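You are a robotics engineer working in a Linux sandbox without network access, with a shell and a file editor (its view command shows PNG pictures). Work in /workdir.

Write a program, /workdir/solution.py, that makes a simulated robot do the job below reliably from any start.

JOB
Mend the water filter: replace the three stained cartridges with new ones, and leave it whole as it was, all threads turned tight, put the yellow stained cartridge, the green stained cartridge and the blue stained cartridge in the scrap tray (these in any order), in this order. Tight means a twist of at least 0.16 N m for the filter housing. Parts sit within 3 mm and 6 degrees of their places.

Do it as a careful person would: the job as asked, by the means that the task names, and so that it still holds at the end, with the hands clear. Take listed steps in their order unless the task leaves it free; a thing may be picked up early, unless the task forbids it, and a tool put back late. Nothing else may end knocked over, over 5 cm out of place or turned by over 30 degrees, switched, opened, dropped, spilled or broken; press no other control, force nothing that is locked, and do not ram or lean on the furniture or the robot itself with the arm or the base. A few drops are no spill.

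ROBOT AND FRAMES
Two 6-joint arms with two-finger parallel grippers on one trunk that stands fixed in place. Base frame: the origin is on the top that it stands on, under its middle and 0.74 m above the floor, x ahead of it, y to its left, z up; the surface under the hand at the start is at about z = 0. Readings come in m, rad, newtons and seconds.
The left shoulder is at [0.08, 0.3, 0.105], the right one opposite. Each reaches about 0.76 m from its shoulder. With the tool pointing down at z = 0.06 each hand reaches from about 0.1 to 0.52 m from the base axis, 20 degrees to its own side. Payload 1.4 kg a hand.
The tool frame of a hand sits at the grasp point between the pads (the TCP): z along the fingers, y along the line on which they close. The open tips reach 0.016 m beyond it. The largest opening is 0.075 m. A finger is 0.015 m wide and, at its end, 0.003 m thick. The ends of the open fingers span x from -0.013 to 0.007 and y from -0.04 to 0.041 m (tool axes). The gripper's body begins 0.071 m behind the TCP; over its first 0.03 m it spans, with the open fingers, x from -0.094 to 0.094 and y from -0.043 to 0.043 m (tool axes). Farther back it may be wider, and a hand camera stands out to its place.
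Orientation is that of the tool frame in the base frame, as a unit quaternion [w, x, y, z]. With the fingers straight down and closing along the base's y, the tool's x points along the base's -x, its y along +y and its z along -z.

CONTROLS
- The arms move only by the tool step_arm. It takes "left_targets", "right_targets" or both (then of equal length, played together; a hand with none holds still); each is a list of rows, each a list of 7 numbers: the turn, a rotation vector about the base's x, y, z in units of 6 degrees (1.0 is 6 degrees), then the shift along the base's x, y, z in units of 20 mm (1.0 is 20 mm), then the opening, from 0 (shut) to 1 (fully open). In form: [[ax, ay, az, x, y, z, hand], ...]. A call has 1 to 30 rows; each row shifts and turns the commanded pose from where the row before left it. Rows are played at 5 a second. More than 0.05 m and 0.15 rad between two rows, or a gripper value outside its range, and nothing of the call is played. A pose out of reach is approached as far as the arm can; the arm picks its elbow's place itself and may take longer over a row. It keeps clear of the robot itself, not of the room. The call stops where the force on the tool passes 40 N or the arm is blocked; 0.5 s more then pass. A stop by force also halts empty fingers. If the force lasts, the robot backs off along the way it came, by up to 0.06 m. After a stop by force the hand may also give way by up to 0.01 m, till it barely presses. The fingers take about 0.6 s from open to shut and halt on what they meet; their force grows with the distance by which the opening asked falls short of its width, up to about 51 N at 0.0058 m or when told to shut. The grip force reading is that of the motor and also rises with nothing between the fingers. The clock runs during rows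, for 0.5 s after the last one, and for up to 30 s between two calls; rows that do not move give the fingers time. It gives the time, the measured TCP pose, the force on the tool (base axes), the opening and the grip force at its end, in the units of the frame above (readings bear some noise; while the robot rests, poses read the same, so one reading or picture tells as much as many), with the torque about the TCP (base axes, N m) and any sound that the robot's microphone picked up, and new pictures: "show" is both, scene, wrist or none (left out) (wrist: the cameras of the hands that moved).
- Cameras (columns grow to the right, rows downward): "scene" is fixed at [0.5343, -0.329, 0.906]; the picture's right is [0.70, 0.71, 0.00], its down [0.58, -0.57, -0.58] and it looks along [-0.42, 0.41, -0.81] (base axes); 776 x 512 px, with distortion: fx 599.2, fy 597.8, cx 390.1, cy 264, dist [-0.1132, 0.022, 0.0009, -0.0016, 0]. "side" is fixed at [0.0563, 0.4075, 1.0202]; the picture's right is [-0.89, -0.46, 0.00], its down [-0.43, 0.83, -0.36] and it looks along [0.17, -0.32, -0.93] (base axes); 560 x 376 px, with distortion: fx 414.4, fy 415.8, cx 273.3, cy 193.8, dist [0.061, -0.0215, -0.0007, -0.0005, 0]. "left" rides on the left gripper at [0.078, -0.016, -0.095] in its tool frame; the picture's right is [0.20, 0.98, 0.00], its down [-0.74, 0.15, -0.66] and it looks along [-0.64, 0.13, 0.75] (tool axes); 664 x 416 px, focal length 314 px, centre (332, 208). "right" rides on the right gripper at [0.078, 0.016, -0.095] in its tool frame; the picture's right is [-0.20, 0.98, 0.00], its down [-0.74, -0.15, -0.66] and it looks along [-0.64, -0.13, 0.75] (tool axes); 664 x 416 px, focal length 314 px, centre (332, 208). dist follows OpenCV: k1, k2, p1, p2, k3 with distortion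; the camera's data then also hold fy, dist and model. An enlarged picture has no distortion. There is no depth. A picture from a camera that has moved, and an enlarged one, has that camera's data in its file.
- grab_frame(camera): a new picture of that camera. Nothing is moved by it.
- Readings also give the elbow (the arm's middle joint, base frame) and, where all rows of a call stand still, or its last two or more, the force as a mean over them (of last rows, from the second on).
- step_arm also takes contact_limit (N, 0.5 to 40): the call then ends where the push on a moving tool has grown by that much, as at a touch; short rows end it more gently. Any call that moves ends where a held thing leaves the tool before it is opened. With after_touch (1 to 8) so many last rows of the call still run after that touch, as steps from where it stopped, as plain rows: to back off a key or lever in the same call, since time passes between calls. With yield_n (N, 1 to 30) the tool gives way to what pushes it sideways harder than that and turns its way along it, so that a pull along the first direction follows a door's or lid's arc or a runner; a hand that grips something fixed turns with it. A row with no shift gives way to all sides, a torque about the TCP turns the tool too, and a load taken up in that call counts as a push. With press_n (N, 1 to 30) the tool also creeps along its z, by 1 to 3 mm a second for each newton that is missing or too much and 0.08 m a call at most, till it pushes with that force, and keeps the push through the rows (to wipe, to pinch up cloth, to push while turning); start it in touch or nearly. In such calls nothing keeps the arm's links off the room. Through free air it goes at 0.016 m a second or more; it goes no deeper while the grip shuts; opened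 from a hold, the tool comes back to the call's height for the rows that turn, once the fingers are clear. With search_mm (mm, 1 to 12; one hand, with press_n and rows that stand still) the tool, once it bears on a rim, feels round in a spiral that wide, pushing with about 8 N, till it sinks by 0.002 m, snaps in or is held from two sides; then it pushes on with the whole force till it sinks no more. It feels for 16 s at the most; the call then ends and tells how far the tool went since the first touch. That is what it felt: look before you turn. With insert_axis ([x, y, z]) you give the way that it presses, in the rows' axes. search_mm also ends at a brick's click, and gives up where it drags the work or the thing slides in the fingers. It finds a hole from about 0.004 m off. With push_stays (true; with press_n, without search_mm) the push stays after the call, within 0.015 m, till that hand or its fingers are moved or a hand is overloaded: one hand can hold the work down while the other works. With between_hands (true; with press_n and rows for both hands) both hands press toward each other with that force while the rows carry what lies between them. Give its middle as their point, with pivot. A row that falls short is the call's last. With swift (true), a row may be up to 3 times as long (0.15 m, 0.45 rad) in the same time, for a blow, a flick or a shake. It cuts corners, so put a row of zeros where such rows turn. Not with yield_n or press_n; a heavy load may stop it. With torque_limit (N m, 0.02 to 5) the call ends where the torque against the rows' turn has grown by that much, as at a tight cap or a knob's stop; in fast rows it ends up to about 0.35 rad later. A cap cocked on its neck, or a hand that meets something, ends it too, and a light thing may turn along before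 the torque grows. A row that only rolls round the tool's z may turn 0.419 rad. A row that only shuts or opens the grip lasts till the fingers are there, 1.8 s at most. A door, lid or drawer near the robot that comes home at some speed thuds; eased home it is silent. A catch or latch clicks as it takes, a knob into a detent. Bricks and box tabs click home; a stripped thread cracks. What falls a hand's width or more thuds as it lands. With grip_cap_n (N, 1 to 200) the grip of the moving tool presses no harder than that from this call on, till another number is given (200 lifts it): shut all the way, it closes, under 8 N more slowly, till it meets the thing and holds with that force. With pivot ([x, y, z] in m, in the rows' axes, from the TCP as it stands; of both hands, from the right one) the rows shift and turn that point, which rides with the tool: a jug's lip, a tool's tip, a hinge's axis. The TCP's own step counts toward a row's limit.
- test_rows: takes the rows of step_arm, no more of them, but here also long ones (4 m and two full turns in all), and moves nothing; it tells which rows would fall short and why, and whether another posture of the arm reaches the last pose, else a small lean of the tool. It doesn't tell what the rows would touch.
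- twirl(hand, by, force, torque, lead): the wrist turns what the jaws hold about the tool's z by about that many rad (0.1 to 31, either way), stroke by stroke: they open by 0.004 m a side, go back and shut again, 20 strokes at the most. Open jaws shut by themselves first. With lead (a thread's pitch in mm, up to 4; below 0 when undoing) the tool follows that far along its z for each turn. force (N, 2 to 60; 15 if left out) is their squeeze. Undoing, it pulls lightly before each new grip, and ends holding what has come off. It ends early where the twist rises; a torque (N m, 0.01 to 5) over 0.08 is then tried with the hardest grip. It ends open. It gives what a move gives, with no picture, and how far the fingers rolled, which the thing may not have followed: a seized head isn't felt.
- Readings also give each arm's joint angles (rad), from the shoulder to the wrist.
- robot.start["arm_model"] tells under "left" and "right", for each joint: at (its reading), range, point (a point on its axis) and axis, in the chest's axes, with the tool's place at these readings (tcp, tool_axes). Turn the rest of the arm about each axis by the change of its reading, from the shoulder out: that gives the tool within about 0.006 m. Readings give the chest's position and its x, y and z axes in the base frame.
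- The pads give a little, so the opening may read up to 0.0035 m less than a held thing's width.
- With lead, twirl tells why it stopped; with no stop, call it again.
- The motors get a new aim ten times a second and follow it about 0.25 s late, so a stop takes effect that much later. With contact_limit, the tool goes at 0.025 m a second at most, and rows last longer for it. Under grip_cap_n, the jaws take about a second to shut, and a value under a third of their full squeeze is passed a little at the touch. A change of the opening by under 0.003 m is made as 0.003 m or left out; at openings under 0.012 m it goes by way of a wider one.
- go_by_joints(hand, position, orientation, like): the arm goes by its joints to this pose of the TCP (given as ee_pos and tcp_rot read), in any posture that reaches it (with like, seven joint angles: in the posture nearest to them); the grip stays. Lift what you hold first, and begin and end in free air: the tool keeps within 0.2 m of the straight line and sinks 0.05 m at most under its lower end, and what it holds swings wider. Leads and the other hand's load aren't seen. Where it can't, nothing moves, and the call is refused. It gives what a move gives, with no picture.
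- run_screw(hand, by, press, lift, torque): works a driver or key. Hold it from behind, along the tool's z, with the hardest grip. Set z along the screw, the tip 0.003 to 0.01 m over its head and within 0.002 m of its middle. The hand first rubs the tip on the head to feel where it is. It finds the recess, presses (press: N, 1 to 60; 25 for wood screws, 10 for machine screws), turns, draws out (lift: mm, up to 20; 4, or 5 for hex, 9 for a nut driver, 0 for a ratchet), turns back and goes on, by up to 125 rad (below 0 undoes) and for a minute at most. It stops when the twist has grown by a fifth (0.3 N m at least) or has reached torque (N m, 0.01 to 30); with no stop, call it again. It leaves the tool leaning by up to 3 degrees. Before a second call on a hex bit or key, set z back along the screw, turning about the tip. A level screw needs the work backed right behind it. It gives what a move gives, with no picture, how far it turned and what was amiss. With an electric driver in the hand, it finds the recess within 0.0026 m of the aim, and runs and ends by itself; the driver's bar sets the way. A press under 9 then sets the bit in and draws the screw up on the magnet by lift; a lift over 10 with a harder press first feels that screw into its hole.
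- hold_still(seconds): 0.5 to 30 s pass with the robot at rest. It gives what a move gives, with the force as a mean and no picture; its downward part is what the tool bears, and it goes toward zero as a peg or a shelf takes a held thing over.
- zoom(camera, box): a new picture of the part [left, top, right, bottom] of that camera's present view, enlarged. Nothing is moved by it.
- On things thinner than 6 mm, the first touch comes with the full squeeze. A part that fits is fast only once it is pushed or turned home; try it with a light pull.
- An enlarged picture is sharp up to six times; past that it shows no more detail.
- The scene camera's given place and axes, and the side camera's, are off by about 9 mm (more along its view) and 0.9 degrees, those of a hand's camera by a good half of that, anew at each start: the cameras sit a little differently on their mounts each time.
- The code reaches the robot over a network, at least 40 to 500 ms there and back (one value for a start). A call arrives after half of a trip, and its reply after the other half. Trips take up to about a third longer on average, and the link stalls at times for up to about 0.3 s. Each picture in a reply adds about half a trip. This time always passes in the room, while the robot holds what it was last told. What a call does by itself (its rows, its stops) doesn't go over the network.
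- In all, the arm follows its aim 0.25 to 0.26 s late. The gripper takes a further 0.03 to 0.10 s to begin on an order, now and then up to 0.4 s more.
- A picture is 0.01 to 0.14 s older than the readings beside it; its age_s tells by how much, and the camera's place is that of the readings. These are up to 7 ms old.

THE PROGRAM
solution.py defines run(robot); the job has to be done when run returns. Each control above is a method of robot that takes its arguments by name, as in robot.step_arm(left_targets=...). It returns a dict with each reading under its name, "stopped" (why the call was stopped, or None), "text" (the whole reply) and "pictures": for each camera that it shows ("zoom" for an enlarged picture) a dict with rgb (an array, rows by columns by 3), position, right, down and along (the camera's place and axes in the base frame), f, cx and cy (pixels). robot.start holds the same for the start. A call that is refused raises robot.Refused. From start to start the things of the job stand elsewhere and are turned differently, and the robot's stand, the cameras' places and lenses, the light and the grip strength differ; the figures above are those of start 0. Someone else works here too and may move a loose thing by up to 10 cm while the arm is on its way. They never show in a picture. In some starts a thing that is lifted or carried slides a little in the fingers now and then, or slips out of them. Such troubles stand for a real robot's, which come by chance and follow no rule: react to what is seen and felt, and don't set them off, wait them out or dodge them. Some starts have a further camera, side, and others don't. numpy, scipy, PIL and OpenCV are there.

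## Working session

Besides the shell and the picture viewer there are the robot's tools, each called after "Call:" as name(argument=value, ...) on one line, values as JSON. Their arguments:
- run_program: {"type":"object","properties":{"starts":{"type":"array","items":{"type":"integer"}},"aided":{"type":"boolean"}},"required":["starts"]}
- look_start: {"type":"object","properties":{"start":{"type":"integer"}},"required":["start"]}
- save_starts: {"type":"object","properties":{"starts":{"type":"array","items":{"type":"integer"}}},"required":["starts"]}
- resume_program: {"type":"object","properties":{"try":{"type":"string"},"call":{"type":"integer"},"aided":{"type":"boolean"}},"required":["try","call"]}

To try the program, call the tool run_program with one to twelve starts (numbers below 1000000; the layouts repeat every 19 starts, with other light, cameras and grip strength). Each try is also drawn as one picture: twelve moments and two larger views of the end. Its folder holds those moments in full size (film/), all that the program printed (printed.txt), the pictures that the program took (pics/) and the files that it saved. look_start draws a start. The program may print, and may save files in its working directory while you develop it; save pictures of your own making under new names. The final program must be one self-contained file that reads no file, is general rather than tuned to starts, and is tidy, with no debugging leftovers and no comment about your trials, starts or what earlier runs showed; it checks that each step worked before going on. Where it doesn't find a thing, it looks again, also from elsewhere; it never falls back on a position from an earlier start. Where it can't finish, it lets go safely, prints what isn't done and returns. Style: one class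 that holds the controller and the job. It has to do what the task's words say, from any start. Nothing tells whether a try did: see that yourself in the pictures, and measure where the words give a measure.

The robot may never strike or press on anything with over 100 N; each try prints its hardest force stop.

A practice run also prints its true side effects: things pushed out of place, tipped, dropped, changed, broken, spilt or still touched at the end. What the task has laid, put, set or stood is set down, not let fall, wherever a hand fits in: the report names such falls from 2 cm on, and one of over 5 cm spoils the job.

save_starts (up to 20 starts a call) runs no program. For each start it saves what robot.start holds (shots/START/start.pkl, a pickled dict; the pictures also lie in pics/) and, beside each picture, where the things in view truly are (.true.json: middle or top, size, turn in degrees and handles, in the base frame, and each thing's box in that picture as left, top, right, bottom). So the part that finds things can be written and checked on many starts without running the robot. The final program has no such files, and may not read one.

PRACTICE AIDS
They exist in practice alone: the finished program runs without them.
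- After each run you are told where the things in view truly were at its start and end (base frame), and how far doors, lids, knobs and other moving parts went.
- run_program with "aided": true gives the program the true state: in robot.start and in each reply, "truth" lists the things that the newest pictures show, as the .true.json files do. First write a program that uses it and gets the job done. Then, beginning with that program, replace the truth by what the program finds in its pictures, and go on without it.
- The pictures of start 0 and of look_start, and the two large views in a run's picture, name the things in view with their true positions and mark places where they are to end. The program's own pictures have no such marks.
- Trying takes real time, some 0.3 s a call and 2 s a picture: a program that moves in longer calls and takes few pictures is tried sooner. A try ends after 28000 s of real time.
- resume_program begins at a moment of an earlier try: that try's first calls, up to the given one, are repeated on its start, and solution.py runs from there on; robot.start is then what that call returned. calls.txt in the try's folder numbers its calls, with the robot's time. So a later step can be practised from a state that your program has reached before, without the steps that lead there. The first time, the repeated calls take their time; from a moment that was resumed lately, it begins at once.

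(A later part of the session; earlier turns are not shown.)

```bash
cd /workdir; sed -n 1,440p src/d_class.py
```

```text
class FilterMender:
    """The controller and the job. A RuntimeError is a setback, after which the job is resumed."""

    def __init__(self, robot):
        self.robot, self.reading = robot, robot.start
        self.random = np.random.default_rng(0)
        self.arms = [Record(name=name, side=side, model=np.zeros(18), sights=[], tips=None,
                            lag=np.outer([-1, 1], FRICTION_LAG), gap=FULL_GAP, load=None,
                            grasp=None, rest=None) for name, side in SIDES.items()]
        for arm in self.arms:
            arm.first = arm.command = self.motors(arm)
        self.cameras = {name: Record(turn=np.eye(3), shift=np.zeros(3), doubt=FIXED_DOUBT)
                        for name in ('scene', 'side') if name in robot.start['pictures']}
        self.centre = self.row = self.tray = None
        self.housings, self.stained, self.new = ({
            colour: make_thing(name.format(colour), colour, bands(colour), depth)
            for colour in COLOURS} for name, bands, depth in (
                ('the housing of the {} station', lambda colour: HOUSING_BANDS, .013),
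                ('the {} stained cartridge', partial(cartridge_bands, pleats='brown'), .022),
                ('the new {} cartridge', partial(cartridge_bands, pleats='pale'), .022)))
        self.things = [*self.housings.values(), *self.stained.values(), *self.new.values()]
        for housing in self.housings.values():
            housing.free, housing.tight = False, True

    # ------------------------------------------------------------ readings and controls

    def call(self, control, **arguments):
        try:
            reply = getattr(self.robot, control)(**arguments)
        except self.robot.Refused as refusal:
            raise RuntimeError(f'{control} was refused: {refusal}') from refusal
        if 'left_joint angles' in reply:
            self.reading = reply
        return reply

    def read(self, arm, name):
        return np.array(self.reading[f'{arm.name}_{name}'], float)

    def motors(self, arm):
        return np.delete(self.read(arm, 'joint angles'), 2)

    def angles(self, arm):
        """The angles of the links, which trail their motors by the backlash."""
        q = self.motors(arm)
        return q + BACKLASH * np.clip((q - arm.command) / .008, -1, 1)

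    def pose(self, arm):
        return true_pose(arm.side, self.angles(arm), arm.model)[:2]

    def send(self, arm, commands, **options):
        """Play commanded joint angles as rows; tells whether they all ran."""
        commands = np.vstack([arm.command, *commands])
        places, axes, _ = forward(arm.side, commands)
        rows, opening = [], arm.gap / FULL_GAP
        for i in range(1, len(commands)):
            spin, shift = turn_vector(axes[i] @ axes[i - 1].T), places[i] - places[i - 1]
            count = int(max(np.linalg.norm(spin) / .145, np.linalg.norm(shift) / .048)) + 1
            rows += [[*(np.r_[spin / (6 * DEG), shift / .02] / count).tolist(), opening]] * count
        rows += [[0.] * 6 + [opening]] * (1 if rows else 2)
        arm.command, arm.rest = commands[-1], None
        for first in range(0, len(rows), 30):
            reply = self.call('step_arm', **{f'{arm.name}_targets': rows[first:first + 30]},
                              **options)
            if reply['stopped']:
                self.realign(arm)
                if options:
                    return False
                raise RuntimeError(f"the {arm.name} arm was {reply['stopped']}")
        return True

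    def realign(self, arm):
        """Set the commanded pose to the measured one, so that it is known again."""
        arm.command = self.motors(arm)
        self.call('go_by_joints', hand=arm.name, position=self.read(arm, 'ee_pos').tolist(),
                  orientation=self.read(arm, 'tcp_rot').tolist(),
                  like=self.read(arm, 'joint angles').tolist())

    def drive(self, arm, path, learn=.5, **options):
        """Follow joint angles, each command leading by the lag that friction gives its joint."""
        start = anchor = self.angles(arm)
        lead, way, commands = arm.command - anchor, np.zeros(6), []
        for q in path:
            going = (way * (q - anchor) > 0) | (np.abs(q - anchor) > .003)
            start = np.where(going & (way * (q - anchor) < 0), anchor, start)
            way, anchor = np.where(going, np.sign(q - anchor), way), np.where(going, q, anchor)
            lead = np.where(going, np.where(way > 0, arm.lag[1], arm.lag[0]), lead)
            commands.append(np.clip(anchor + lead, JOINT_LOW + .005, JOINT_HIGH - .005))
        done = self.send(arm, commands, **options)
        for joint in np.flatnonzero(np.abs(anchor - start) > .006) if done else ():
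            lag = np.clip((arm.command - self.angles(arm))[joint] * way[joint], -.01, .05)
            known = arm.lag[int(way[joint] > 0)]
            known[joint] += learn * (lag * way[joint] - known[joint])
        return done

    def straight(self, arm, start, end, step=.015, swing=.08):
        """Joint angles along the straight way between two poses."""
        spin, shift = turn_vector(end[1] @ start[1].T), end[0] - start[0]
        t = eased(int(max(np.linalg.norm(shift) / step, np.linalg.norm(spin) / swing)) + 1)[:, None]
        path = true_angles(arm.side, start[0] + t * shift, turn(t * spin) @ start[1], arm.model)
        if joint_margin(path).min() < 0:
            raise RuntimeError(f'the {arm.name} arm cannot reach along its way')
        return path

    def line(self, arm, place, axes, step=.015, swing=.08, **options):
        return self.drive(arm, self.straight(arm, self.pose(arm), (place, axes), step, swing),
                          **options)

    def approach(self, arm, place, axes, tolerance):
        """Come down to a pose by a run-up, repeated until the lags it learns put the tool there."""
        goal = true_angles(arm.side, place, axes, arm.model)
        back = true_angles(arm.side, place + .015 * UP, axes, arm.model) - goal
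        back[[0, 4, 5]] = 1e-6
        start = goal + np.sign(back) * np.maximum(np.abs(back), [.008, .012, .012, .012, .012, .012])
        point = arm.grasp.foot if arm.load else np.zeros(3)
        for _ in range(4):
            lead_in = self.straight(arm, self.pose(arm), true_pose(arm.side, start, arm.model))
            self.drive(arm, [*lead_in, start, *start + np.outer(eased(4), goal - start)], learn=.9)
            now, turned = self.pose(arm)
            miss = now - place + (turned - axes) @ point
            if np.linalg.norm(miss * [1, 1, .5]) < tolerance:
                break

    def set_fingers(self, arm, gap):
        arm.gap = gap
        self.send(arm, [])

    def holds(self, arm, thing):
        return (abs(self.read(arm, 'finger_gap') - 2 * thing.radius + .001) < .003
                and self.read(arm, 'finger_force') > 6)

    def grip(self, arm, thing):
        self.set_fingers(arm, 2 * thing.radius - SQUEEZE)
        if not self.holds(arm, thing):
            self.set_fingers(arm, arm.gap)
        if not self.holds(arm, thing):
            raise RuntimeError(f'the fingers did not get hold of {thing.name}')

    # ------------------------------------------------------------ what stands where

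    def station(self, colour):
        return self.centre + (COLOURS.index(colour) - 1) * STATION_PITCH * heading(self.row)

    def placed(self, *but):
        return [thing for thing in self.things if thing.site not in (None, 'hand')
                and not any(thing is other for other in but)]

    def filter_parts(self):
        return ([ring(colour, self.station(colour)) for colour in COLOURS]
                + [housing for housing in self.housings.values() if housing.tight])

    def blinds(self, *but):
        """Everything that may hide something else from a camera."""
        necks = [part([(.025, 0, NECK_HEIGHT, 'white')], self.station(c)) for c in COLOURS]
        return self.placed(*but) + necks

    def robot_base(self):
        return np.mean([arm.model[6:9] for arm in self.arms], 0) * [1, 1, 0]

    def solids(self, *but):
        """Everything that stands on the table; the leaflet leans behind the filter."""
        base = self.robot_base()
        found = [column(base, .05, .12), column(base, .025, 1)]
        found += [column(base + arm_base(arm.side) * [1, 1, 0], .05, .16) for arm in self.arms]
        found += [column(t.foot, t.radius, t.length, t.axis) for t in self.placed(*but)]
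        if self.centre is not None:
            axes, origin = about(2, self.row), self.centre * [1, 1, 0]
            found += [solid(origin + axes @ centre, half, radius, axes @ about(0, lean))
                      for centre, half, radius, lean in FILTER_SOLIDS]
        if self.tray:
            axes = about(2, self.tray.angle)
            for i, sign in product((0, 1), (-1, 1)):
                centre = self.tray.centre + sign * TRAY_HALF[i] * axes[:, i] + TRAY_RIM / 2 * UP
                half = np.r_[np.where(np.arange(2) == i, .002, TRAY_HALF), TRAY_RIM / 2]
                found.append(solid(centre, half, 0, axes))
        return found

    def clearance(self, arm, q, but=(), loaded=True):
        """For each posture: the least distance of the arm, and of its load, from anything."""
        place, axes, joints = true_pose(arm.side, q, arm.model)
        balls = hand_balls(arm.side, FULL_GAP)
        if arm.load and loaded:
            balls = np.vstack([balls, load_balls(arm.grasp)])
        points = place[..., None, :] + balls[:, :3] @ np.swapaxes(axes, -1, -2)
        other = self.robot_base() + arm_base(-arm.side) * [1, 1, 0]
        solids = self.solids(*but) + [column(other, .1, .5)]
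        upper = joints[..., 1:2, :] - joints[..., :1, :]
        offset = points - joints[..., :1, :]
        along = np.clip((offset * upper).sum(-1) / (upper * upper).sum(-1), 0, 1)[..., None]
        nearest = np.minimum(np.minimum(distance(points, solids), points[..., 2]),
                             np.linalg.norm(offset - along * upper, axis=-1) - .04)
        forearm = np.concatenate([joints[..., 2:, :], joints[..., 1:3, :].mean(-2)[..., None, :]], -2)
        return np.minimum((nearest - balls[:, 3]).min(-1), distance(forearm, solids).min(-1) - .045)

    # ------------------------------------------------------------ travelling

    def route(self, arm, goal):
        """Joint angles of start, two waypoints and goal of a short way that keeps clear."""
        start = self.angles(arm)
        ends = self.clearance(arm, np.array([start, goal]))
        t = np.linspace(0, 3, 37)[:, None]
        blend = np.maximum(1 - np.abs(t - np.arange(4)), 0)
        mean = start + np.outer([.25, .75], goal - start)
        spread, best = np.outer([1, 1], [.2, .2, .25, .25, .15, .15]), None
        for count in (1, 60, 50, 50, 40, 40):
            noise = self.random.normal(size=(count, 2, 6)) + self.random.normal(size=(count, 1, 6))
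            noise[0] = 0
            routes = np.concatenate([np.tile(start, (count, 1, 1)), mean + .7 * spread * noise,
                                     np.tile(goal, (count, 1, 1))], 1)
            q = blend @ routes
            steps = np.linalg.norm(np.diff(q, axis=1), axis=-1)
            gone = np.cumsum(steps, 1)
            wanted = np.minimum(np.minimum(ends[0] + .04 * gone, ends[1] + .04 * (gone[:, -1:] - gone)),
                                .025)
            lack = np.maximum(wanted - self.clearance(arm, q[:, 1:]) - .002, 0).max(1)
            limit = np.minimum(joint_margin(routes[:, 1:3]).min(1) - .05, 0)
            cost = gone[:, -1] + 150 * lack - 30 * limit
            order = np.argsort(cost)
            if best is None or cost[order[0]] < best[0]:
                best = cost[order[0]], lack[order[0]], routes[order[0]]
            if count == 1 and best[1] == 0:
                return np.array([start, goal])
            if count > 1:
                mean, spread = best[2][1:3], .7 * spread
        if best[1] > .012:
            raise RuntimeError(f'the {arm.name} arm finds no clear way')
        return best[2]

    def travel(self, arm, goal):
        route = self.route(arm, goal)
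        gone = np.r_[0, np.cumsum(np.abs(np.diff(route, axis=0)).max(1) + 1e-6)]
        t = gone[-1] * eased(int(gone[-1] / .075) + 2)
        self.drive(arm, np.column_stack([np.interp(t, gone, angles) for angles in route.T]))
        if arm.load and not self.holds(arm, arm.load):
            raise RuntimeError(f'{arm.load.name} slipped out of the fingers')

    def rest(self, arm, outward=REST_TURNS[0], reach=.23):
        """Fold the arm above everything; turned outward, it is in nobody's way."""
        if arm.rest != outward:
            azimuth = arm.side * outward
            place = arm_base(arm.side) + reach * heading(azimuth) + .125 * UP
            self.travel(arm, inverse(arm.side, place, attitude(azimuth, 25 * DEG)))
            arm.rest = outward

    def make_room(self, arm):
        for other in self.arms:
            if other is not arm:
                self.rest(other)

    # ------------------------------------------------------------ the fixed cameras

    def fixed_view(self, name, **zoom):
        reply = self.call('zoom' if zoom else 'grab_frame', camera=name, **zoom)
        camera = self.cameras[name]
        view = make_view(reply['pictures']['zoom' if zoom else name], camera.doubt, name)
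        view.eye, view.axes = camera.turn @ view.eye + camera.shift, camera.turn @ view.axes
        return view

    def enlarged(self, view, target, half):
        """The part of a fixed camera's view round the target; a hand camera is near enough."""
        if view.name not in self.cameras:
            return view
        size = np.array(view.rgb.shape[1::-1])
        reach = half * view.focal[0] / np.linalg.norm(target - view.eye) * size / size[1]
        reach = np.minimum(reach, size / 2 - 1)
        centre = np.clip(project(view, target), reach, size - reach)
        return self.fixed_view(view.name, box=[int(x) for x in (*centre - reach, *centre + reach)])

    def survey(self):
        """Lists of views of the table: by the fixed cameras past the arms, then by the hands."""
        for outward in REST_TURNS:
            for arm in self.arms:
                self.rest(arm, outward)
            yield [self.fixed_view(name) for name in self.cameras]
        for arm in self.arms:
            self.make_room(arm)
            for outward in SWEEP_TURNS:
                self.rest(arm, outward, .19)
                yield [self.hand_view(arm)]

    def set_filter(self, centre, row):
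        """Move the filter in the mind, and with it all that stands on its stations."""
        if self.centre is not None:
            axes = about(2, row - self.row)
            for thing in self.things:
                if thing.site == 'station':
                    thing.foot, thing.axis = centre + axes @ (thing.foot - self.centre), axes @ thing.axis
        self.centre, self.row = np.r_[centre[:2], DECK], row

    def find_filter(self):
        """Find the filter, and correct the fixed cameras by how it looks to them."""
        for views in self.survey():
            found = []
            for whole in views:
                _, centre, row = sight_filter(whole)
                if centre is None:
                    continue
                feet = [centre + k * STATION_PITCH * heading(row) for k in (-1, 0, 1)]
                parts = [*map(ring, COLOURS, feet), *(part(HOUSING_BANDS, foot) for foot in feet)]
                view = self.enlarged(whole, centre + .05 * UP, .15)
                seen = fit(view, parts, [0, 0, .15, .03, .03, 0], wide=True)
                if seen.share > .35 and seen.score > .55:
                    found.append((seen.share * seen.score * -view.axes[2, 2], view.name, view, seen))
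            if found:
                break
        else:
            raise RuntimeError('the filter was not found')
        first, centre, last = (item.foot for item in max(found)[3].parts[:3])
        self.set_filter(centre, np.arctan2(*(last - first)[1::-1]))
        for thing in (*self.housings.values(), *self.stained.values()):
            thing.foot, thing.site, thing.seated = self.station(thing.colour), 'station', True
        for _, name, view, seen in (sight for sight in found if sight[1] in self.cameras):
            camera, (first, there, last) = self.cameras[name], (item.foot for item in seen.parts[:3])
            spin = about(2, self.row - np.arctan2(*(last - first)[1::-1]))
            camera.turn = spin @ seen.view.axes @ view.axes.T
            camera.shift = centre + spin @ (seen.view.eye - there) - camera.turn @ view.eye
            camera.doubt = CORRECTED_DOUBT

    def find_tray(self):
        for views in self.survey():
            score, centre, angle = max((sight_tray(view, self.blinds()) for view in views),
                                       key=lambda found: found[0])
            if score > .7:
                self.tray = Record(centre=centre, angle=angle)
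                return
        raise RuntimeError('the scrap tray was not found')

    def candidates(self, view, thing, centre, half, count):
        """Where the thing may be standing, by its colours."""
        centres = grid(centre * [1, 1, 0] + thing.length / 2 * UP, half, .004)
        others = self.blinds(thing)
        centres = centres[distance(centres, self.solids(thing)) > thing.radius - .008]
        return sightings(view, thing.bands, centres, [UP], others, count)

    def confirm(self, view, thing, guess):
        """Take the thing to be near the guess if its outline fits there."""
        for wide in (False, True):
            seen = fit(view, [guess], ON_TABLE, self.blinds(thing), wide)
            if seen.score > .62 and seen.share > .45 and seen.edges > 25:
                thing.foot, thing.axis, thing.seated = seen.parts[0].foot, seen.parts[0].axis, False
                thing.site = 'tray' if self.in_tray(middle(thing)) else 'table'
                return True
        return False

    def in_tray(self, places, margin=0.):
        if not self.tray:
            return np.zeros(places.shape[:-1], bool)
        local = (places - self.tray.centre) @ about(2, self.tray.angle)
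        return (np.abs(local[..., :2]) < TRAY_HALF - margin).all(-1)

    def find_things(self):
        """Find every thing whose place is not known."""
        for views in self.survey():
            for thing in (thing for thing in self.things if thing.site is None):
                guesses = [(score, view, guess) for view in views for score, guess
                           in self.candidates(view, thing, TABLE_MIDDLE, TABLE_HALF, 2)]
                for score, view, guess in sorted(guesses, key=lambda found: -found[0])[:3]:
                    if score > .45 and self.confirm(self.enlarged(view, middle(guess), .09),
                                                    thing, guess):
                        break
            missing = [thing.name for thing in self.things if thing.site is None]
            if not missing:
                return
        raise RuntimeError(f'{missing[0]} was not found')

    # ------------------------------------------------------------ the hand cameras

    def hand_view(self, arm):
        """A picture from the hand, placed by the arm's model; a load is measured in it too."""
        picture = self.call('grab_frame', camera=arm.name)['pictures'][arm.name]
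        view = make_view(picture, HAND_DOUBTS[(len(arm.sights) + 4) // 5], arm.name)
        (place, axes), (eye, optics) = self.pose(arm), camera_mount(arm.side, arm.model)
        view.eye, view.axes = place + axes @ eye, axes @ optics
        fingers = finger_parts(self.read(arm, 'finger_gap'))
        view.blinds = [carried(item, place, axes) for item in fingers]
        if arm.load:
            self.measure_load(arm, view)
            view.blinds.append(carried(arm.grasp, place, axes))
        return view

    def viewpoints(self, arm, points, blinds, room=.02):
        """Postures near the points, and the share of them that the hand camera sees from each."""
        draw, centre = partial(self.random.uniform, size=700), points.mean(0)
        radial = np.arctan2(*(centre - arm_base(arm.side))[1::-1])
        azimuth = radial + draw(-1, 1) * draw(.3, 1.7)
        tilt = draw(0, .65)
        if arm.load:
            tilt = np.arctan2(-arm.grasp.axis[0], -arm.grasp.axis[2]) + draw(-.25, .1)
        place = centre - draw(-.03, .2)[:, None] * heading(azimuth + draw(-.6, .6))
        place[:, 2] = draw(.14, .27)
        axes = attitude(azimuth, tilt)
        q = true_angles(arm.side, place, axes, arm.model)
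        usable = joint_margin(q) > .08
        usable[usable] = self.clearance(arm, q[usable]) > room
        place, axes, (eye, optics) = place[usable], axes[usable], camera_mount(arm.side, arm.model)
        local = (points - place[:, None]) @ axes
        sight = (local - eye) @ optics
        shown = (np.abs(sight[..., :2]) < sight[..., 2:] * [.95, .6]).all(-1)
        shown &= ~hidden(local, eye, finger_parts(arm.gap) + ([arm.grasp] if arm.load else []))
        shown &= ~hidden(np.broadcast_to(points, local.shape), (place + axes @ eye)[:, None], blinds)
        if not shown.any():
            raise RuntimeError(f'the {arm.name} hand finds no place to look from')
        return q[usable], (shown * ramp(sight[..., 2], .7, .22)).mean(1)

    def look(self, arm, points, blinds, near, visited):
        """Take a picture of the points from a posture like near and unlike those visited."""
        self.make_room(arm)
        q, shown = self.viewpoints(arm, points, blinds)
        merit = shown - .25 * np.linalg.norm(q - near, axis=1)
        for old in visited:
            merit -= .5 * ramp(np.linalg.norm(q - old, axis=1), .7, 0)
        visited.append(q[merit.argmax()])
        self.travel(arm, visited[-1])
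        return self.hand_view(arm)

    def calibrate(self, arm):
        """Learn the arm's errors from views of the filter in postures that differ widely."""
        self.make_room(arm)
        parts, visited, brightest = self.filter_parts(), [], 0
        while len(arm.sights) < 6:
            if len(visited) > 11:
                raise RuntimeError(f'the {arm.name} hand camera does not see the filter')
            q, shown = self.viewpoints(arm, marks(parts), [], .04 if arm.sights else .055)
            novelty = np.min([np.linalg.norm(q - old, axis=1) for old in visited] or [0 * shown], 0)
            merit = np.minimum(shown, .65) + .3 * np.minimum(novelty, 1.5) * (len(arm.sights) > 0)
            high = true_pose(arm.side, q, arm.model)[0][:, 2] > .17
            visited.append(q[(merit + .1 * shown + .2 * np.minimum(novelty, .5) + high).argmax()])
            self.travel(arm, visited[-1])
            view = self.hand_view(arm)
            brightest = np.maximum(brightest, view.rgb.max(2))
            tips = fingertips(brightest)
            arm.tips = None if tips is None else (tips - view.centre) / view.focal
            seen = fit(view, parts, STILL, self.blinds(*parts), wide=True)
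            if seen.edges > 100 and seen.share > .45 and seen.score > .6:
                floor = camera_spread(seen.pivot - seen.view.eye, (.1 * DEG, .0005))
                spread = np.linalg.inv(seen.certainty + np.eye(6)) + floor
                arm.sights.append((self.angles(arm), seen.view.eye, seen.view.axes, seen.pivot,
                                   np.linalg.cholesky(np.linalg.inv(spread)).T))
                self.solve_model(arm)
```

```bash
cd /workdir; sed -n 440,902p src/d_class.py
```

```text
                self.solve_model(arm)

    def solve_model(self, arm):
        q, eyes, optics, pivots, weights = map(np.array, zip(*arm.sights))
        levers = np.einsum('nj,nji->ni', pivots - eyes, optics)
        first = forward(arm.side, arm.first)[0]

        def misses(model):
            place, axes, _ = true_pose(arm.side, q, model)
            eye, mount = camera_mount(arm.side, model)
            seem = np.c_[turn_vector(axes @ mount @ optics.transpose(0, 2, 1)),
                         place + np.einsum('nij,nj->ni', axes, eye + levers @ mount.T) - pivots]
            found = [model / MODEL_SPREAD, np.einsum('nij,nj->ni', weights, seem).ravel(),
                     (true_pose(arm.side, arm.first, model)[0] - first) / [.025, .025, .012]]
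            if arm.tips is not None:
                sight = (FINGERTIP + np.outer([-1, 1], [0, .039, 0]) - eye) @ mount
                found.append((sight[:, :2] / sight[:, 2:] - arm.tips).ravel() / .002)
            return np.concatenate(found)

        arm.model = least_squares(misses, arm.model, x_scale=MODEL_SPREAD, loss='soft_l1',
                                  f_scale=2., max_nfev=25).x

    def measure_filter(self, view, close=False):
        """Update the filter's place; gives the view as corrected by it, or None.

        From close by, only the rings are trusted.
        """
        parts = self.filter_parts()[:3 if close else None]
        for wide in (False,) if close else (False, True):
            seen = fit(view, parts, FILTER_SHIFTS[int(wide)], self.blinds(*parts), wide)
            if seen.edges > (20 if close else 50) and seen.share > .5 and (close or seen.score > .6):
                first, centre, last = (item.foot for item in seen.parts[:3])
                self.set_filter(centre, np.arctan2(*(last - first)[1::-1]))
                return seen.view
        return None

    def measure(self, view, thing):
        """Update the thing's place from a view of a hand camera; tells whether it was seen."""
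        if thing.site != 'station':
            return self.confirm(view, thing, thing) or any(
                self.confirm(view, thing, guess) for score, guess
                in self.candidates(view, thing, middle(thing), .14, 3) if score > .45)
        view = self.measure_filter(view)
        if view is None:
            return False
        for wide in (False, True):
            seen = fit(view, [thing], ON_STATION, self.blinds(thing), wide)
            if seen.edges > 30 and seen.share > .45 and seen.score > .55:
                thing.foot, thing.axis = seen.parts[0].foot, seen.parts[0].axis
                offset = thing.foot - self.station(thing.colour)
                thing.seated = (np.hypot(*offset[:2]) < .004 and thing.axis[2] > np.cos(4 * DEG)
                                and offset[2] < self.seat_height(thing) + .003)
                return True
        return False

    def seat_height(self, thing):
        return THREAD_RISE if thing.bands is HOUSING_BANDS else 0.

    def station_marks(self, colour):
        rings = [ring(other, self.station(other)) for other in (*COLOURS, colour)]
        return marks(rings + [housing for housing in self.housings.values() if housing.tight])[::2]

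    def inspect(self, arm, thing, near):
        """Measure a thing with the hand camera, from up to three places."""
        points, visited = marks([thing]), []
        blinds = [other for other in self.placed(thing) if other.site != 'station']
        if thing.site == 'station':
            points = np.vstack([points, points, self.station_marks(thing.colour)])
        else:
            blinds = self.placed(thing)
        for _ in range(3):
            if self.measure(self.look(arm, points, blinds, near, visited), thing):
                return
        if thing.site != 'station' or not getattr(thing, 'tight', False):
            thing.site, thing.seated = None, False
        raise RuntimeError(f'{thing.name} is not where it was')

    def check(self, arm, thing):
        """A last look from just above a thing; gives the small shift that it shows."""
        seen = fit(self.hand_view(arm), [thing], NEARBY, self.blinds(thing))
        if seen.sought > 40 and seen.share < .35:
            raise RuntimeError(f'{thing.name} has been moved')
        before = thing.foot
        if seen.edges > 30:
            thing.foot = seen.parts[0].foot
        return thing.foot - before

    def measure_tray(self, view):
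        """Update the tray's place; if it has gone, it has to be found again with all it holds."""
        score, centre, angle = sight_tray(view, self.blinds(), self.tray)
        if score < .6:
            self.tray = None
            for thing in (thing for thing in self.things if thing.site == 'tray'):
                thing.site = None
            raise RuntimeError('the scrap tray has been moved')
        self.tray = Record(centre=centre, angle=angle)

    def measure_load(self, arm, view):
        """Update how the load lies in the fingers."""
        place, axes = self.pose(arm)
        view = Record(**{**vars(view), 'doubt': (.02 * DEG, .0001)})
        for wide in (False, True):
            seen = fit(view, [carried(arm.grasp, place, axes)], IN_FINGERS * (1 + wide), (), wide,
                       axes, place)
            if seen.edges > 30 and seen.share > .45:
                arm.grasp = seen_from(seen.parts[0], place, axes)
                return True
        return False

    # ------------------------------------------------------------ planning grasps

    def rise(self, thing, site):
        """How far the thing has to go straight up to be free, and the open hand to be above it."""
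        if site == 'station' and thing.bands is HOUSING_BANDS:
            return CARTRIDGE_LENGTH + .012 - THREAD_RISE
        return .06

    def ways(self, arm, thing, grasp, target, rise):
        """Tool poses that have the grasped thing at the target, for each spin, with their merit."""
        axes = frame(target.axis) @ about(2, SPINS) @ frame(grasp.axis).T
        place = target.foot - axes @ grasp.foot
        heights = np.outer([0, rise / 2, rise], UP)[:, None]
        q = true_angles(arm.side, place + heights, axes, arm.model)
        merit = ramp(joint_margin(q).min(0), .05, .2)
        usable = merit > 0
        if usable.any():
            room = self.clearance(arm, q[:, usable], [thing], loaded=False).min(0)
            merit[usable] = np.minimum(merit[usable], ramp(room, .003, .022))
        merit *= 1 - .15 * np.abs(q[0, :, 4] - np.pi / 2) - .08 * np.abs(q[0, :, 5])
        return place, axes, q[2], merit

    def best_way(self, arm, thing, grasp, target, site):
        rise = self.rise(thing, site)
        place, axes, hover, merit = self.ways(arm, thing, grasp, target, rise)
        i = merit.argmax()
        if merit[i] <= 0:
            raise RuntimeError(f'the {arm.name} hand has no room for {thing.name}')
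        return Record(place=place[i], axes=axes[i], hover=hover[i], above=place[i] + rise * UP)

    def merits(self, thing, target, site):
        """For each arm and tilt: how well the thing can be taken from the target or put there."""
        rise = self.rise(thing, site)
        return np.array([[self.ways(arm, thing, grasp_of(thing, tilt), target, rise)[3].max()
                          for tilt in TILTS] for arm in self.arms]) * (1 - .02 * np.arange(len(TILTS)))

    def seat(self, thing):
        return part(thing.bands, self.station(thing.colour) + self.seat_height(thing) * UP)

    def tray_places(self, thing):
        """Places in the tray, those first that have room around them and leave most to the rest."""
        axes = about(2, self.tray.angle)
        feet = self.tray.centre + grid(TRAY_FLOOR * UP, TRAY_HALF - .039, .02) @ axes.T
        others = [middle(other) for other in self.placed(thing)]
        room = np.linalg.norm((feet[:, None] - others)[..., :2], axis=-1).min(1)
        far = np.linalg.norm(feet - self.centre, axis=1)
        order = np.argsort(-np.minimum(room, .075) - .05 * far)
        return [part(thing.bands, feet[i]) for i in order if room[i] > .05]

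    def table_places(self, thing):
        """Bare places on the table, those first that have room around them and are near."""
        feet = grid(TABLE_MIDDLE, (.25, .45), .025)
        free = np.any([bare(self.fixed_view(name), feet, thing.radius + .015)
                       for name in self.cameras], 0)
        room = distance(feet + .02 * UP, self.solids(thing)) - thing.radius
        ahead = (feet - self.centre) @ heading(self.row + np.pi / 2)
        reach = np.min([np.linalg.norm((feet - arm_base(arm.side))[:, :2], axis=1)
                        for arm in self.arms], 0)
        cost = (np.linalg.norm(feet - self.station(thing.colour), axis=1) + 5 * np.maximum(.07 - room, 0)
                + 2 * np.maximum(.22 - reach, 0) + 2 * np.maximum(.14 - ahead, 0))
        free &= (room > .025) & ~self.in_tray(feet, -.03) & (ahead > -.05)
        return [part(thing.bands, feet[i]) for i in np.argsort(cost) if free[i]]

    def plan(self, thing, targets, site, onward=None):
        """The (merit, arm, tilt, target) for a transfer; onward are the merits of its next goal."""
        holder = [arm for arm in self.arms if arm.load is thing]
        source = None if holder else self.merits(thing, thing, thing.site)
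        best = (0, None, None, None)
        for rank, target in enumerate(targets[:60]):
            if best[0] > .8 - .015 * rank:
                break
            there = self.merits(thing, target, site)
            if holder:
                arm, tilt = holder[0], None
                merit = self.ways(arm, thing, arm.grasp, target, self.rise(thing, site))[3].max()
            else:
                both = np.minimum(source, there) + .01 * (source + there) * (source * there > 0)
                i, k = np.unravel_index(both.argmax(), both.shape)
                merit, arm, tilt = both[i, k], self.arms[i], TILTS[k]
            if onward is not None:
                merit = min(merit, .05 + np.minimum(there, onward).max())
            if merit * (1 - .01 * rank) > best[0]:
                best = (merit * (1 - .01 * rank), arm, tilt, target)
        return best

    # ------------------------------------------------------------ handling

    def pick(self, arm, thing, tilt):
        grasp = grasp_of(thing, tilt)
        self.inspect(arm, thing, self.best_way(arm, thing, grasp, thing, thing.site).hover)
        way = self.best_way(arm, thing, grasp, thing, thing.site)
        self.travel(arm, true_angles(arm.side, way.place + .055 * UP, way.axes, arm.model))
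        self.approach(arm, way.place + self.check(arm, thing), way.axes, .002)
        self.grip(arm, thing)
        arm.grasp = seen_from(thing, *self.pose(arm))
        arm.grasp.foot[1] -= (arm.grasp.foot + thing.grip_height * arm.grasp.axis)[1]
        arm.load, thing.site, thing.seated = thing, 'hand', False
        self.line(arm, way.above, way.axes, step=.01, learn=.3)
        if not self.holds(arm, thing):
            raise RuntimeError(f'{thing.name} slipped out of the fingers')

    def load_height(self, arm, target):
        """How far the foot of the load still is above the target."""
        return (carried(arm.grasp, *self.pose(arm)).foot - target.foot)[2]

    def lower(self, arm, way, target):
        """Let the load down until it sinks no more."""
        height = np.inf
        for push in (.002, .006, .01, .014):
            self.line(arm, way.place - push * UP, way.axes, step=.005, learn=0)
            before, height = height, self.load_height(arm, target)
            if before - height < .0015:
                break
        if height > .007:
            raise RuntimeError(f'{arm.load.name} does not come down')

    def release(self, arm, way, site):
        thing, left = arm.load, carried(arm.grasp, *self.pose(arm))
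        self.set_fingers(arm, FULL_GAP)
        thing.foot, thing.axis, thing.site, arm.load = left.foot, UP, site, None
        self.line(arm, way.place + .06 * UP, way.axes, step=.01)
        self.inspect(arm, thing, self.angles(arm))

    def set_down(self, arm, target, site):
        thing = arm.load
        self.travel(arm, self.best_way(arm, thing, arm.grasp, target, site).hover)
        view = self.hand_view(arm)
        if site == 'tray':
            self.measure_tray(view)
        way = self.best_way(arm, thing, arm.grasp, target, site)
        self.line(arm, way.place + .012 * UP, way.axes)
        self.lower(arm, way, target)
        self.release(arm, way, site)

    def line_up(self, arm, way, height):
        """Bring the load to that height over its seat, by what the hand camera shows of both."""
        for _ in range(4):
            self.approach(arm, way.place + height * UP, way.axes, .0012)
            self.measure_filter(self.hand_view(arm), close=True)
            target, load = self.seat(arm.load), carried(arm.grasp, *self.pose(arm))
            way.place, way.axes = upright_pose(arm.grasp, way.axes, target)
            if np.hypot(*(load.foot - target.foot)[:2]) < .0013 and load.axis[2] > np.cos(2 * DEG):
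                break
        return target

    def insert(self, arm):
        """Put the load on its station: a cartridge over the spigot, a housing over the neck."""
        thing, visited = arm.load, []
        near = self.best_way(arm, thing, arm.grasp, self.seat(thing), 'station').hover
        blinds = [other for other in self.placed() if other.site != 'station']
        points = self.station_marks(thing.colour)
        if not any(self.measure_filter(self.look(arm, points, blinds, near, visited))
                   for _ in range(3)):
            raise RuntimeError('the filter is not where it was')
        way = self.best_way(arm, thing, arm.grasp, self.seat(thing), 'station')
        entry = (NECK_HEIGHT - THREAD_RISE) if thing.bands is HOUSING_BANDS else SPIGOT_HEIGHT
        self.travel(arm, way.hover)
        for _ in range(3):
            target = self.line_up(arm, way, entry + .005)
            pressed = way.place + (entry - .011) * UP
            self.line(arm, pressed, way.axes, step=.004, learn=0)
            if self.load_height(arm, target) > max(entry - .006, entry / 2):
                self.wiggle(arm, pressed, way.axes)
            if self.load_height(arm, target) < max(entry - .006, entry / 2):
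                if thing.bands is not HOUSING_BANDS:
                    self.lower(arm, way, target)
                return self.release(arm, way, 'station')
            self.line(arm, way.place + (entry + .015) * UP, way.axes, step=.005, learn=0)
        self.line(arm, way.above, way.axes, step=.01)
        raise RuntimeError(f'{thing.name} does not go on its station')

    def wiggle(self, arm, place, axes):
        """Circle and twist the load a little while it bears lightly on a rim."""
        t = np.linspace(0, 1, 25)[1:]
        radius = .004 * np.sin(np.pi * t)[:, None]
        self.drive(arm, true_angles(arm.side, place + radius * heading(4 * np.pi * t),
                                    about(2, .2 * np.sin(2 * np.pi * t)) @ axes, arm.model), learn=0)

    def transfer(self, thing, site):
        """Bring the thing to its station or the tray, by way of the table if need be."""
        targets = [self.seat(thing)] if site == 'station' else self.tray_places(thing)
        merit, arm, tilt, target = self.plan(thing, targets, site)
        if merit < .15:
            return self.park(thing, site)
        if not arm.load:
            self.pick(arm, thing, tilt)
        if site == 'station':
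            return self.insert(arm)
        rim = self.tray.centre + grid(TRAY_RIM * UP, TRAY_HALF, .04) @ about(2, -self.tray.angle)
        near, before = self.best_way(arm, thing, arm.grasp, target, site).hover, self.tray.centre
        self.measure_tray(self.look(arm, rim, self.placed(), near, []))
        self.set_down(arm, part(thing.bands, target.foot + self.tray.centre - before), site)

    def park(self, thing, site):
        """Stand the thing on the table, where it can be taken again for the given site."""
        goal = self.seat(thing) if site == 'station' else self.tray_places(thing)[0]
        merit, arm, tilt, target = self.plan(thing, self.table_places(thing), 'table',
                                             self.merits(thing, goal, site))
        if not merit:
            raise RuntimeError(f'no way was found to move {thing.name}')
        if not arm.load:
            self.pick(arm, thing, tilt)
        self.set_down(arm, target, 'table')

    # ------------------------------------------------------------ the threads

    def plan_strokes(self, housing, arms):
        """The longest stroke that has room: the arm, the axes at its ends, and the way in."""
        best, target = Record(value=0), part(housing.bands, housing.foot)
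        for arm, tilt in product(arms, TILTS[:7]):
            grasp = grasp_of(housing, tilt)
            _, axes, _, merit = self.ways(arm, housing, grasp, target, 0)
            _, _, hover, access = self.ways(arm, housing, grasp, target, .045)
            for first, steps in product(range(len(SPINS)), range(3, 10)):
                span = np.arange(first, first + steps + 1) % len(SPINS)
                entry = span[access[span].argmax()]
                value = (min(merit[span].min(), 1.5 * access[entry], .5) * steps ** .7
                         * (1 - .5 * abs(tilt - 20 * DEG)) * (1 + .1 * merit[span].mean()))
                if value > best.value:
                    best = Record(value=value, arm=arm, ends=axes[span[[0, -1]]],
                                  entry=axes[entry], hover=hover[entry])
        if not best.value:
            raise RuntimeError(f'there is no room to turn {housing.name}')
        return best

    def wind(self, housing, way, amount):
        """Turn a housing by strokes, undoing it if way is 1; tells whether it came tight."""
        strokes = self.plan_strokes(housing, self.arms)
        arm, turned, tight = strokes.arm, 0, False
        self.inspect(arm, housing, strokes.hover)
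        strokes = self.plan_strokes(housing, [arm])
        first, last = strokes.ends[::way]
        self.travel(arm, strokes.hover)
        self.check(arm, housing)
        self.line(arm, housing.foot + housing.grip_height * UP, strokes.entry)
        while turned < amount and not tight:
            place = housing.foot + housing.grip_height * UP
            self.line(arm, place, first, swing=.11)
            self.grip(arm, housing)
            housing.free = housing.tight = False
            before = self.pose(arm)[1]
            if way > 0:
                self.line(arm, place + .001 * UP, last, swing=.1, learn=0)
            else:
                tight = self.tightening_stroke(arm, place - .002 * UP, last)
            step = abs(turn_vector(self.pose(arm)[1] @ before.T)[2])
            height = housing.foot[2] + way * step * THREAD_PITCH / (2 * np.pi)
            housing.foot = np.r_[housing.foot[:2], np.clip(height, DECK, DECK + THREAD_RISE)]
            turned += step
            self.set_fingers(arm, FULL_GAP)
        self.line(arm, place, strokes.entry, swing=.11)
        self.line(arm, place + .04 * UP, strokes.entry)
        return arm, tight

    def tightening_stroke(self, arm, place, last):
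        """One clockwise stroke; tells whether the twist of a tight thread was felt."""
        if self.line(arm, place, last, swing=.075, learn=0, torque_limit=.3):
            if self.read(arm, 'moment')[2] < TIGHT_TWIST - .1:
                return False
        felt = 0
        for _ in range(5):
            command = forward(arm.side, arm.command)
            onward = inverse(arm.side, command[0], about(2, -4 * DEG) @ command[1])
            if joint_margin(onward) < .01:
                break
            self.send(arm, [onward])
            felt += self.read(arm, 'moment')[2] > TIGHT_TWIST
            if felt == 2:
                return True
        return False

    def unscrew(self, housing):
        risen = (housing.foot[2] - DECK) / THREAD_PITCH * 2 * np.pi * (not housing.tight)
        self.wind(housing, 1, max(THREAD_TURN - risen, 0) + 2.2)
        housing.free = True

    def tighten(self, housing):
        arm, tight = self.wind(housing, -1, THREAD_TURN + 2.5 * np.pi)
        self.inspect(arm, housing, self.angles(arm))
        if not (tight and housing.seated and housing.foot[2] < DECK + .002):
            housing.seated = housing.seated and housing.foot[2] < DECK + THREAD_RISE / 2
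            raise RuntimeError(f'{housing.name} did not come tight')
        housing.tight, housing.foot, housing.axis = True, self.station(housing.colour), UP

    # ------------------------------------------------------------ the job

    def next_step(self):
        """The first thing that is still to do, or None."""
        if self.centre is None:
            return self.find_filter
        for arm in self.arms:
            if len(arm.sights) < 6:
                return partial(self.calibrate, arm)
        if not self.tray:
            return self.find_tray
        if any(thing.site is None for thing in self.things):
            return self.find_things
        for colour in COLOURS:
            housing, stained, new = self.housings[colour], self.stained[colour], self.new[colour]
            if housing.site == 'station' and not (housing.free or new.seated and housing.seated):
                return partial(self.unscrew, housing)
            if not new.seated:
                if housing.site in ('station', 'hand'):
                    return partial(self.park, housing, 'station')
                if stained.site in ('station', 'hand'):
                    return partial(self.park, stained, 'tray')
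                return partial(self.transfer, new, 'station')
            if not housing.seated:
                return partial(self.transfer, housing, 'station')
            if not housing.tight:
                return partial(self.tighten, housing)
        for stained in self.stained.values():
            if stained.site != 'tray':
                return partial(self.transfer, stained, 'tray')
        return None

    def free_hands(self):
        """After a setback: note a lost load, let go of what is fixed, and rise into free air."""
        for arm in (arm for arm in self.arms if arm.rest is None):
            if arm.load and not self.holds(arm, arm.load):
                arm.load.site, arm.load = None, None
            if not arm.load and arm.gap < FULL_GAP:
                self.set_fingers(arm, FULL_GAP)
            place, axes = self.pose(arm)
            q = true_angles(arm.side, place + np.outer(np.arange(1, 13) * .01, UP), axes, arm.model)
            q = np.vstack([self.angles(arm), q[np.cumprod(joint_margin(q) > .04) > 0]])
            self.drive(arm, q[:np.minimum(self.clearance(arm, q), .02).argmax() + 1], learn=0)

    def begin(self):
        for arm in self.arms:
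            self.realign(arm)
            x, y, _ = self.pose(arm)[0]
            self.line(arm, np.array([x - .04, y, .2]), attitude(0., 20 * DEG))

    def work(self):
        setbacks = 0
        for _ in range(90):
            step = self.next_step()
            if step is None or setbacks > 12:
                break
            try:
                step()
            except RuntimeError as setback:
                print(f'Setback: {setback}.')
                setbacks += 1
                self.free_hands()
        for arm in self.arms:
            self.rest(arm)


def run(robot):
    mender = FilterMender(robot)
    mender.begin()
    mender.work()
```

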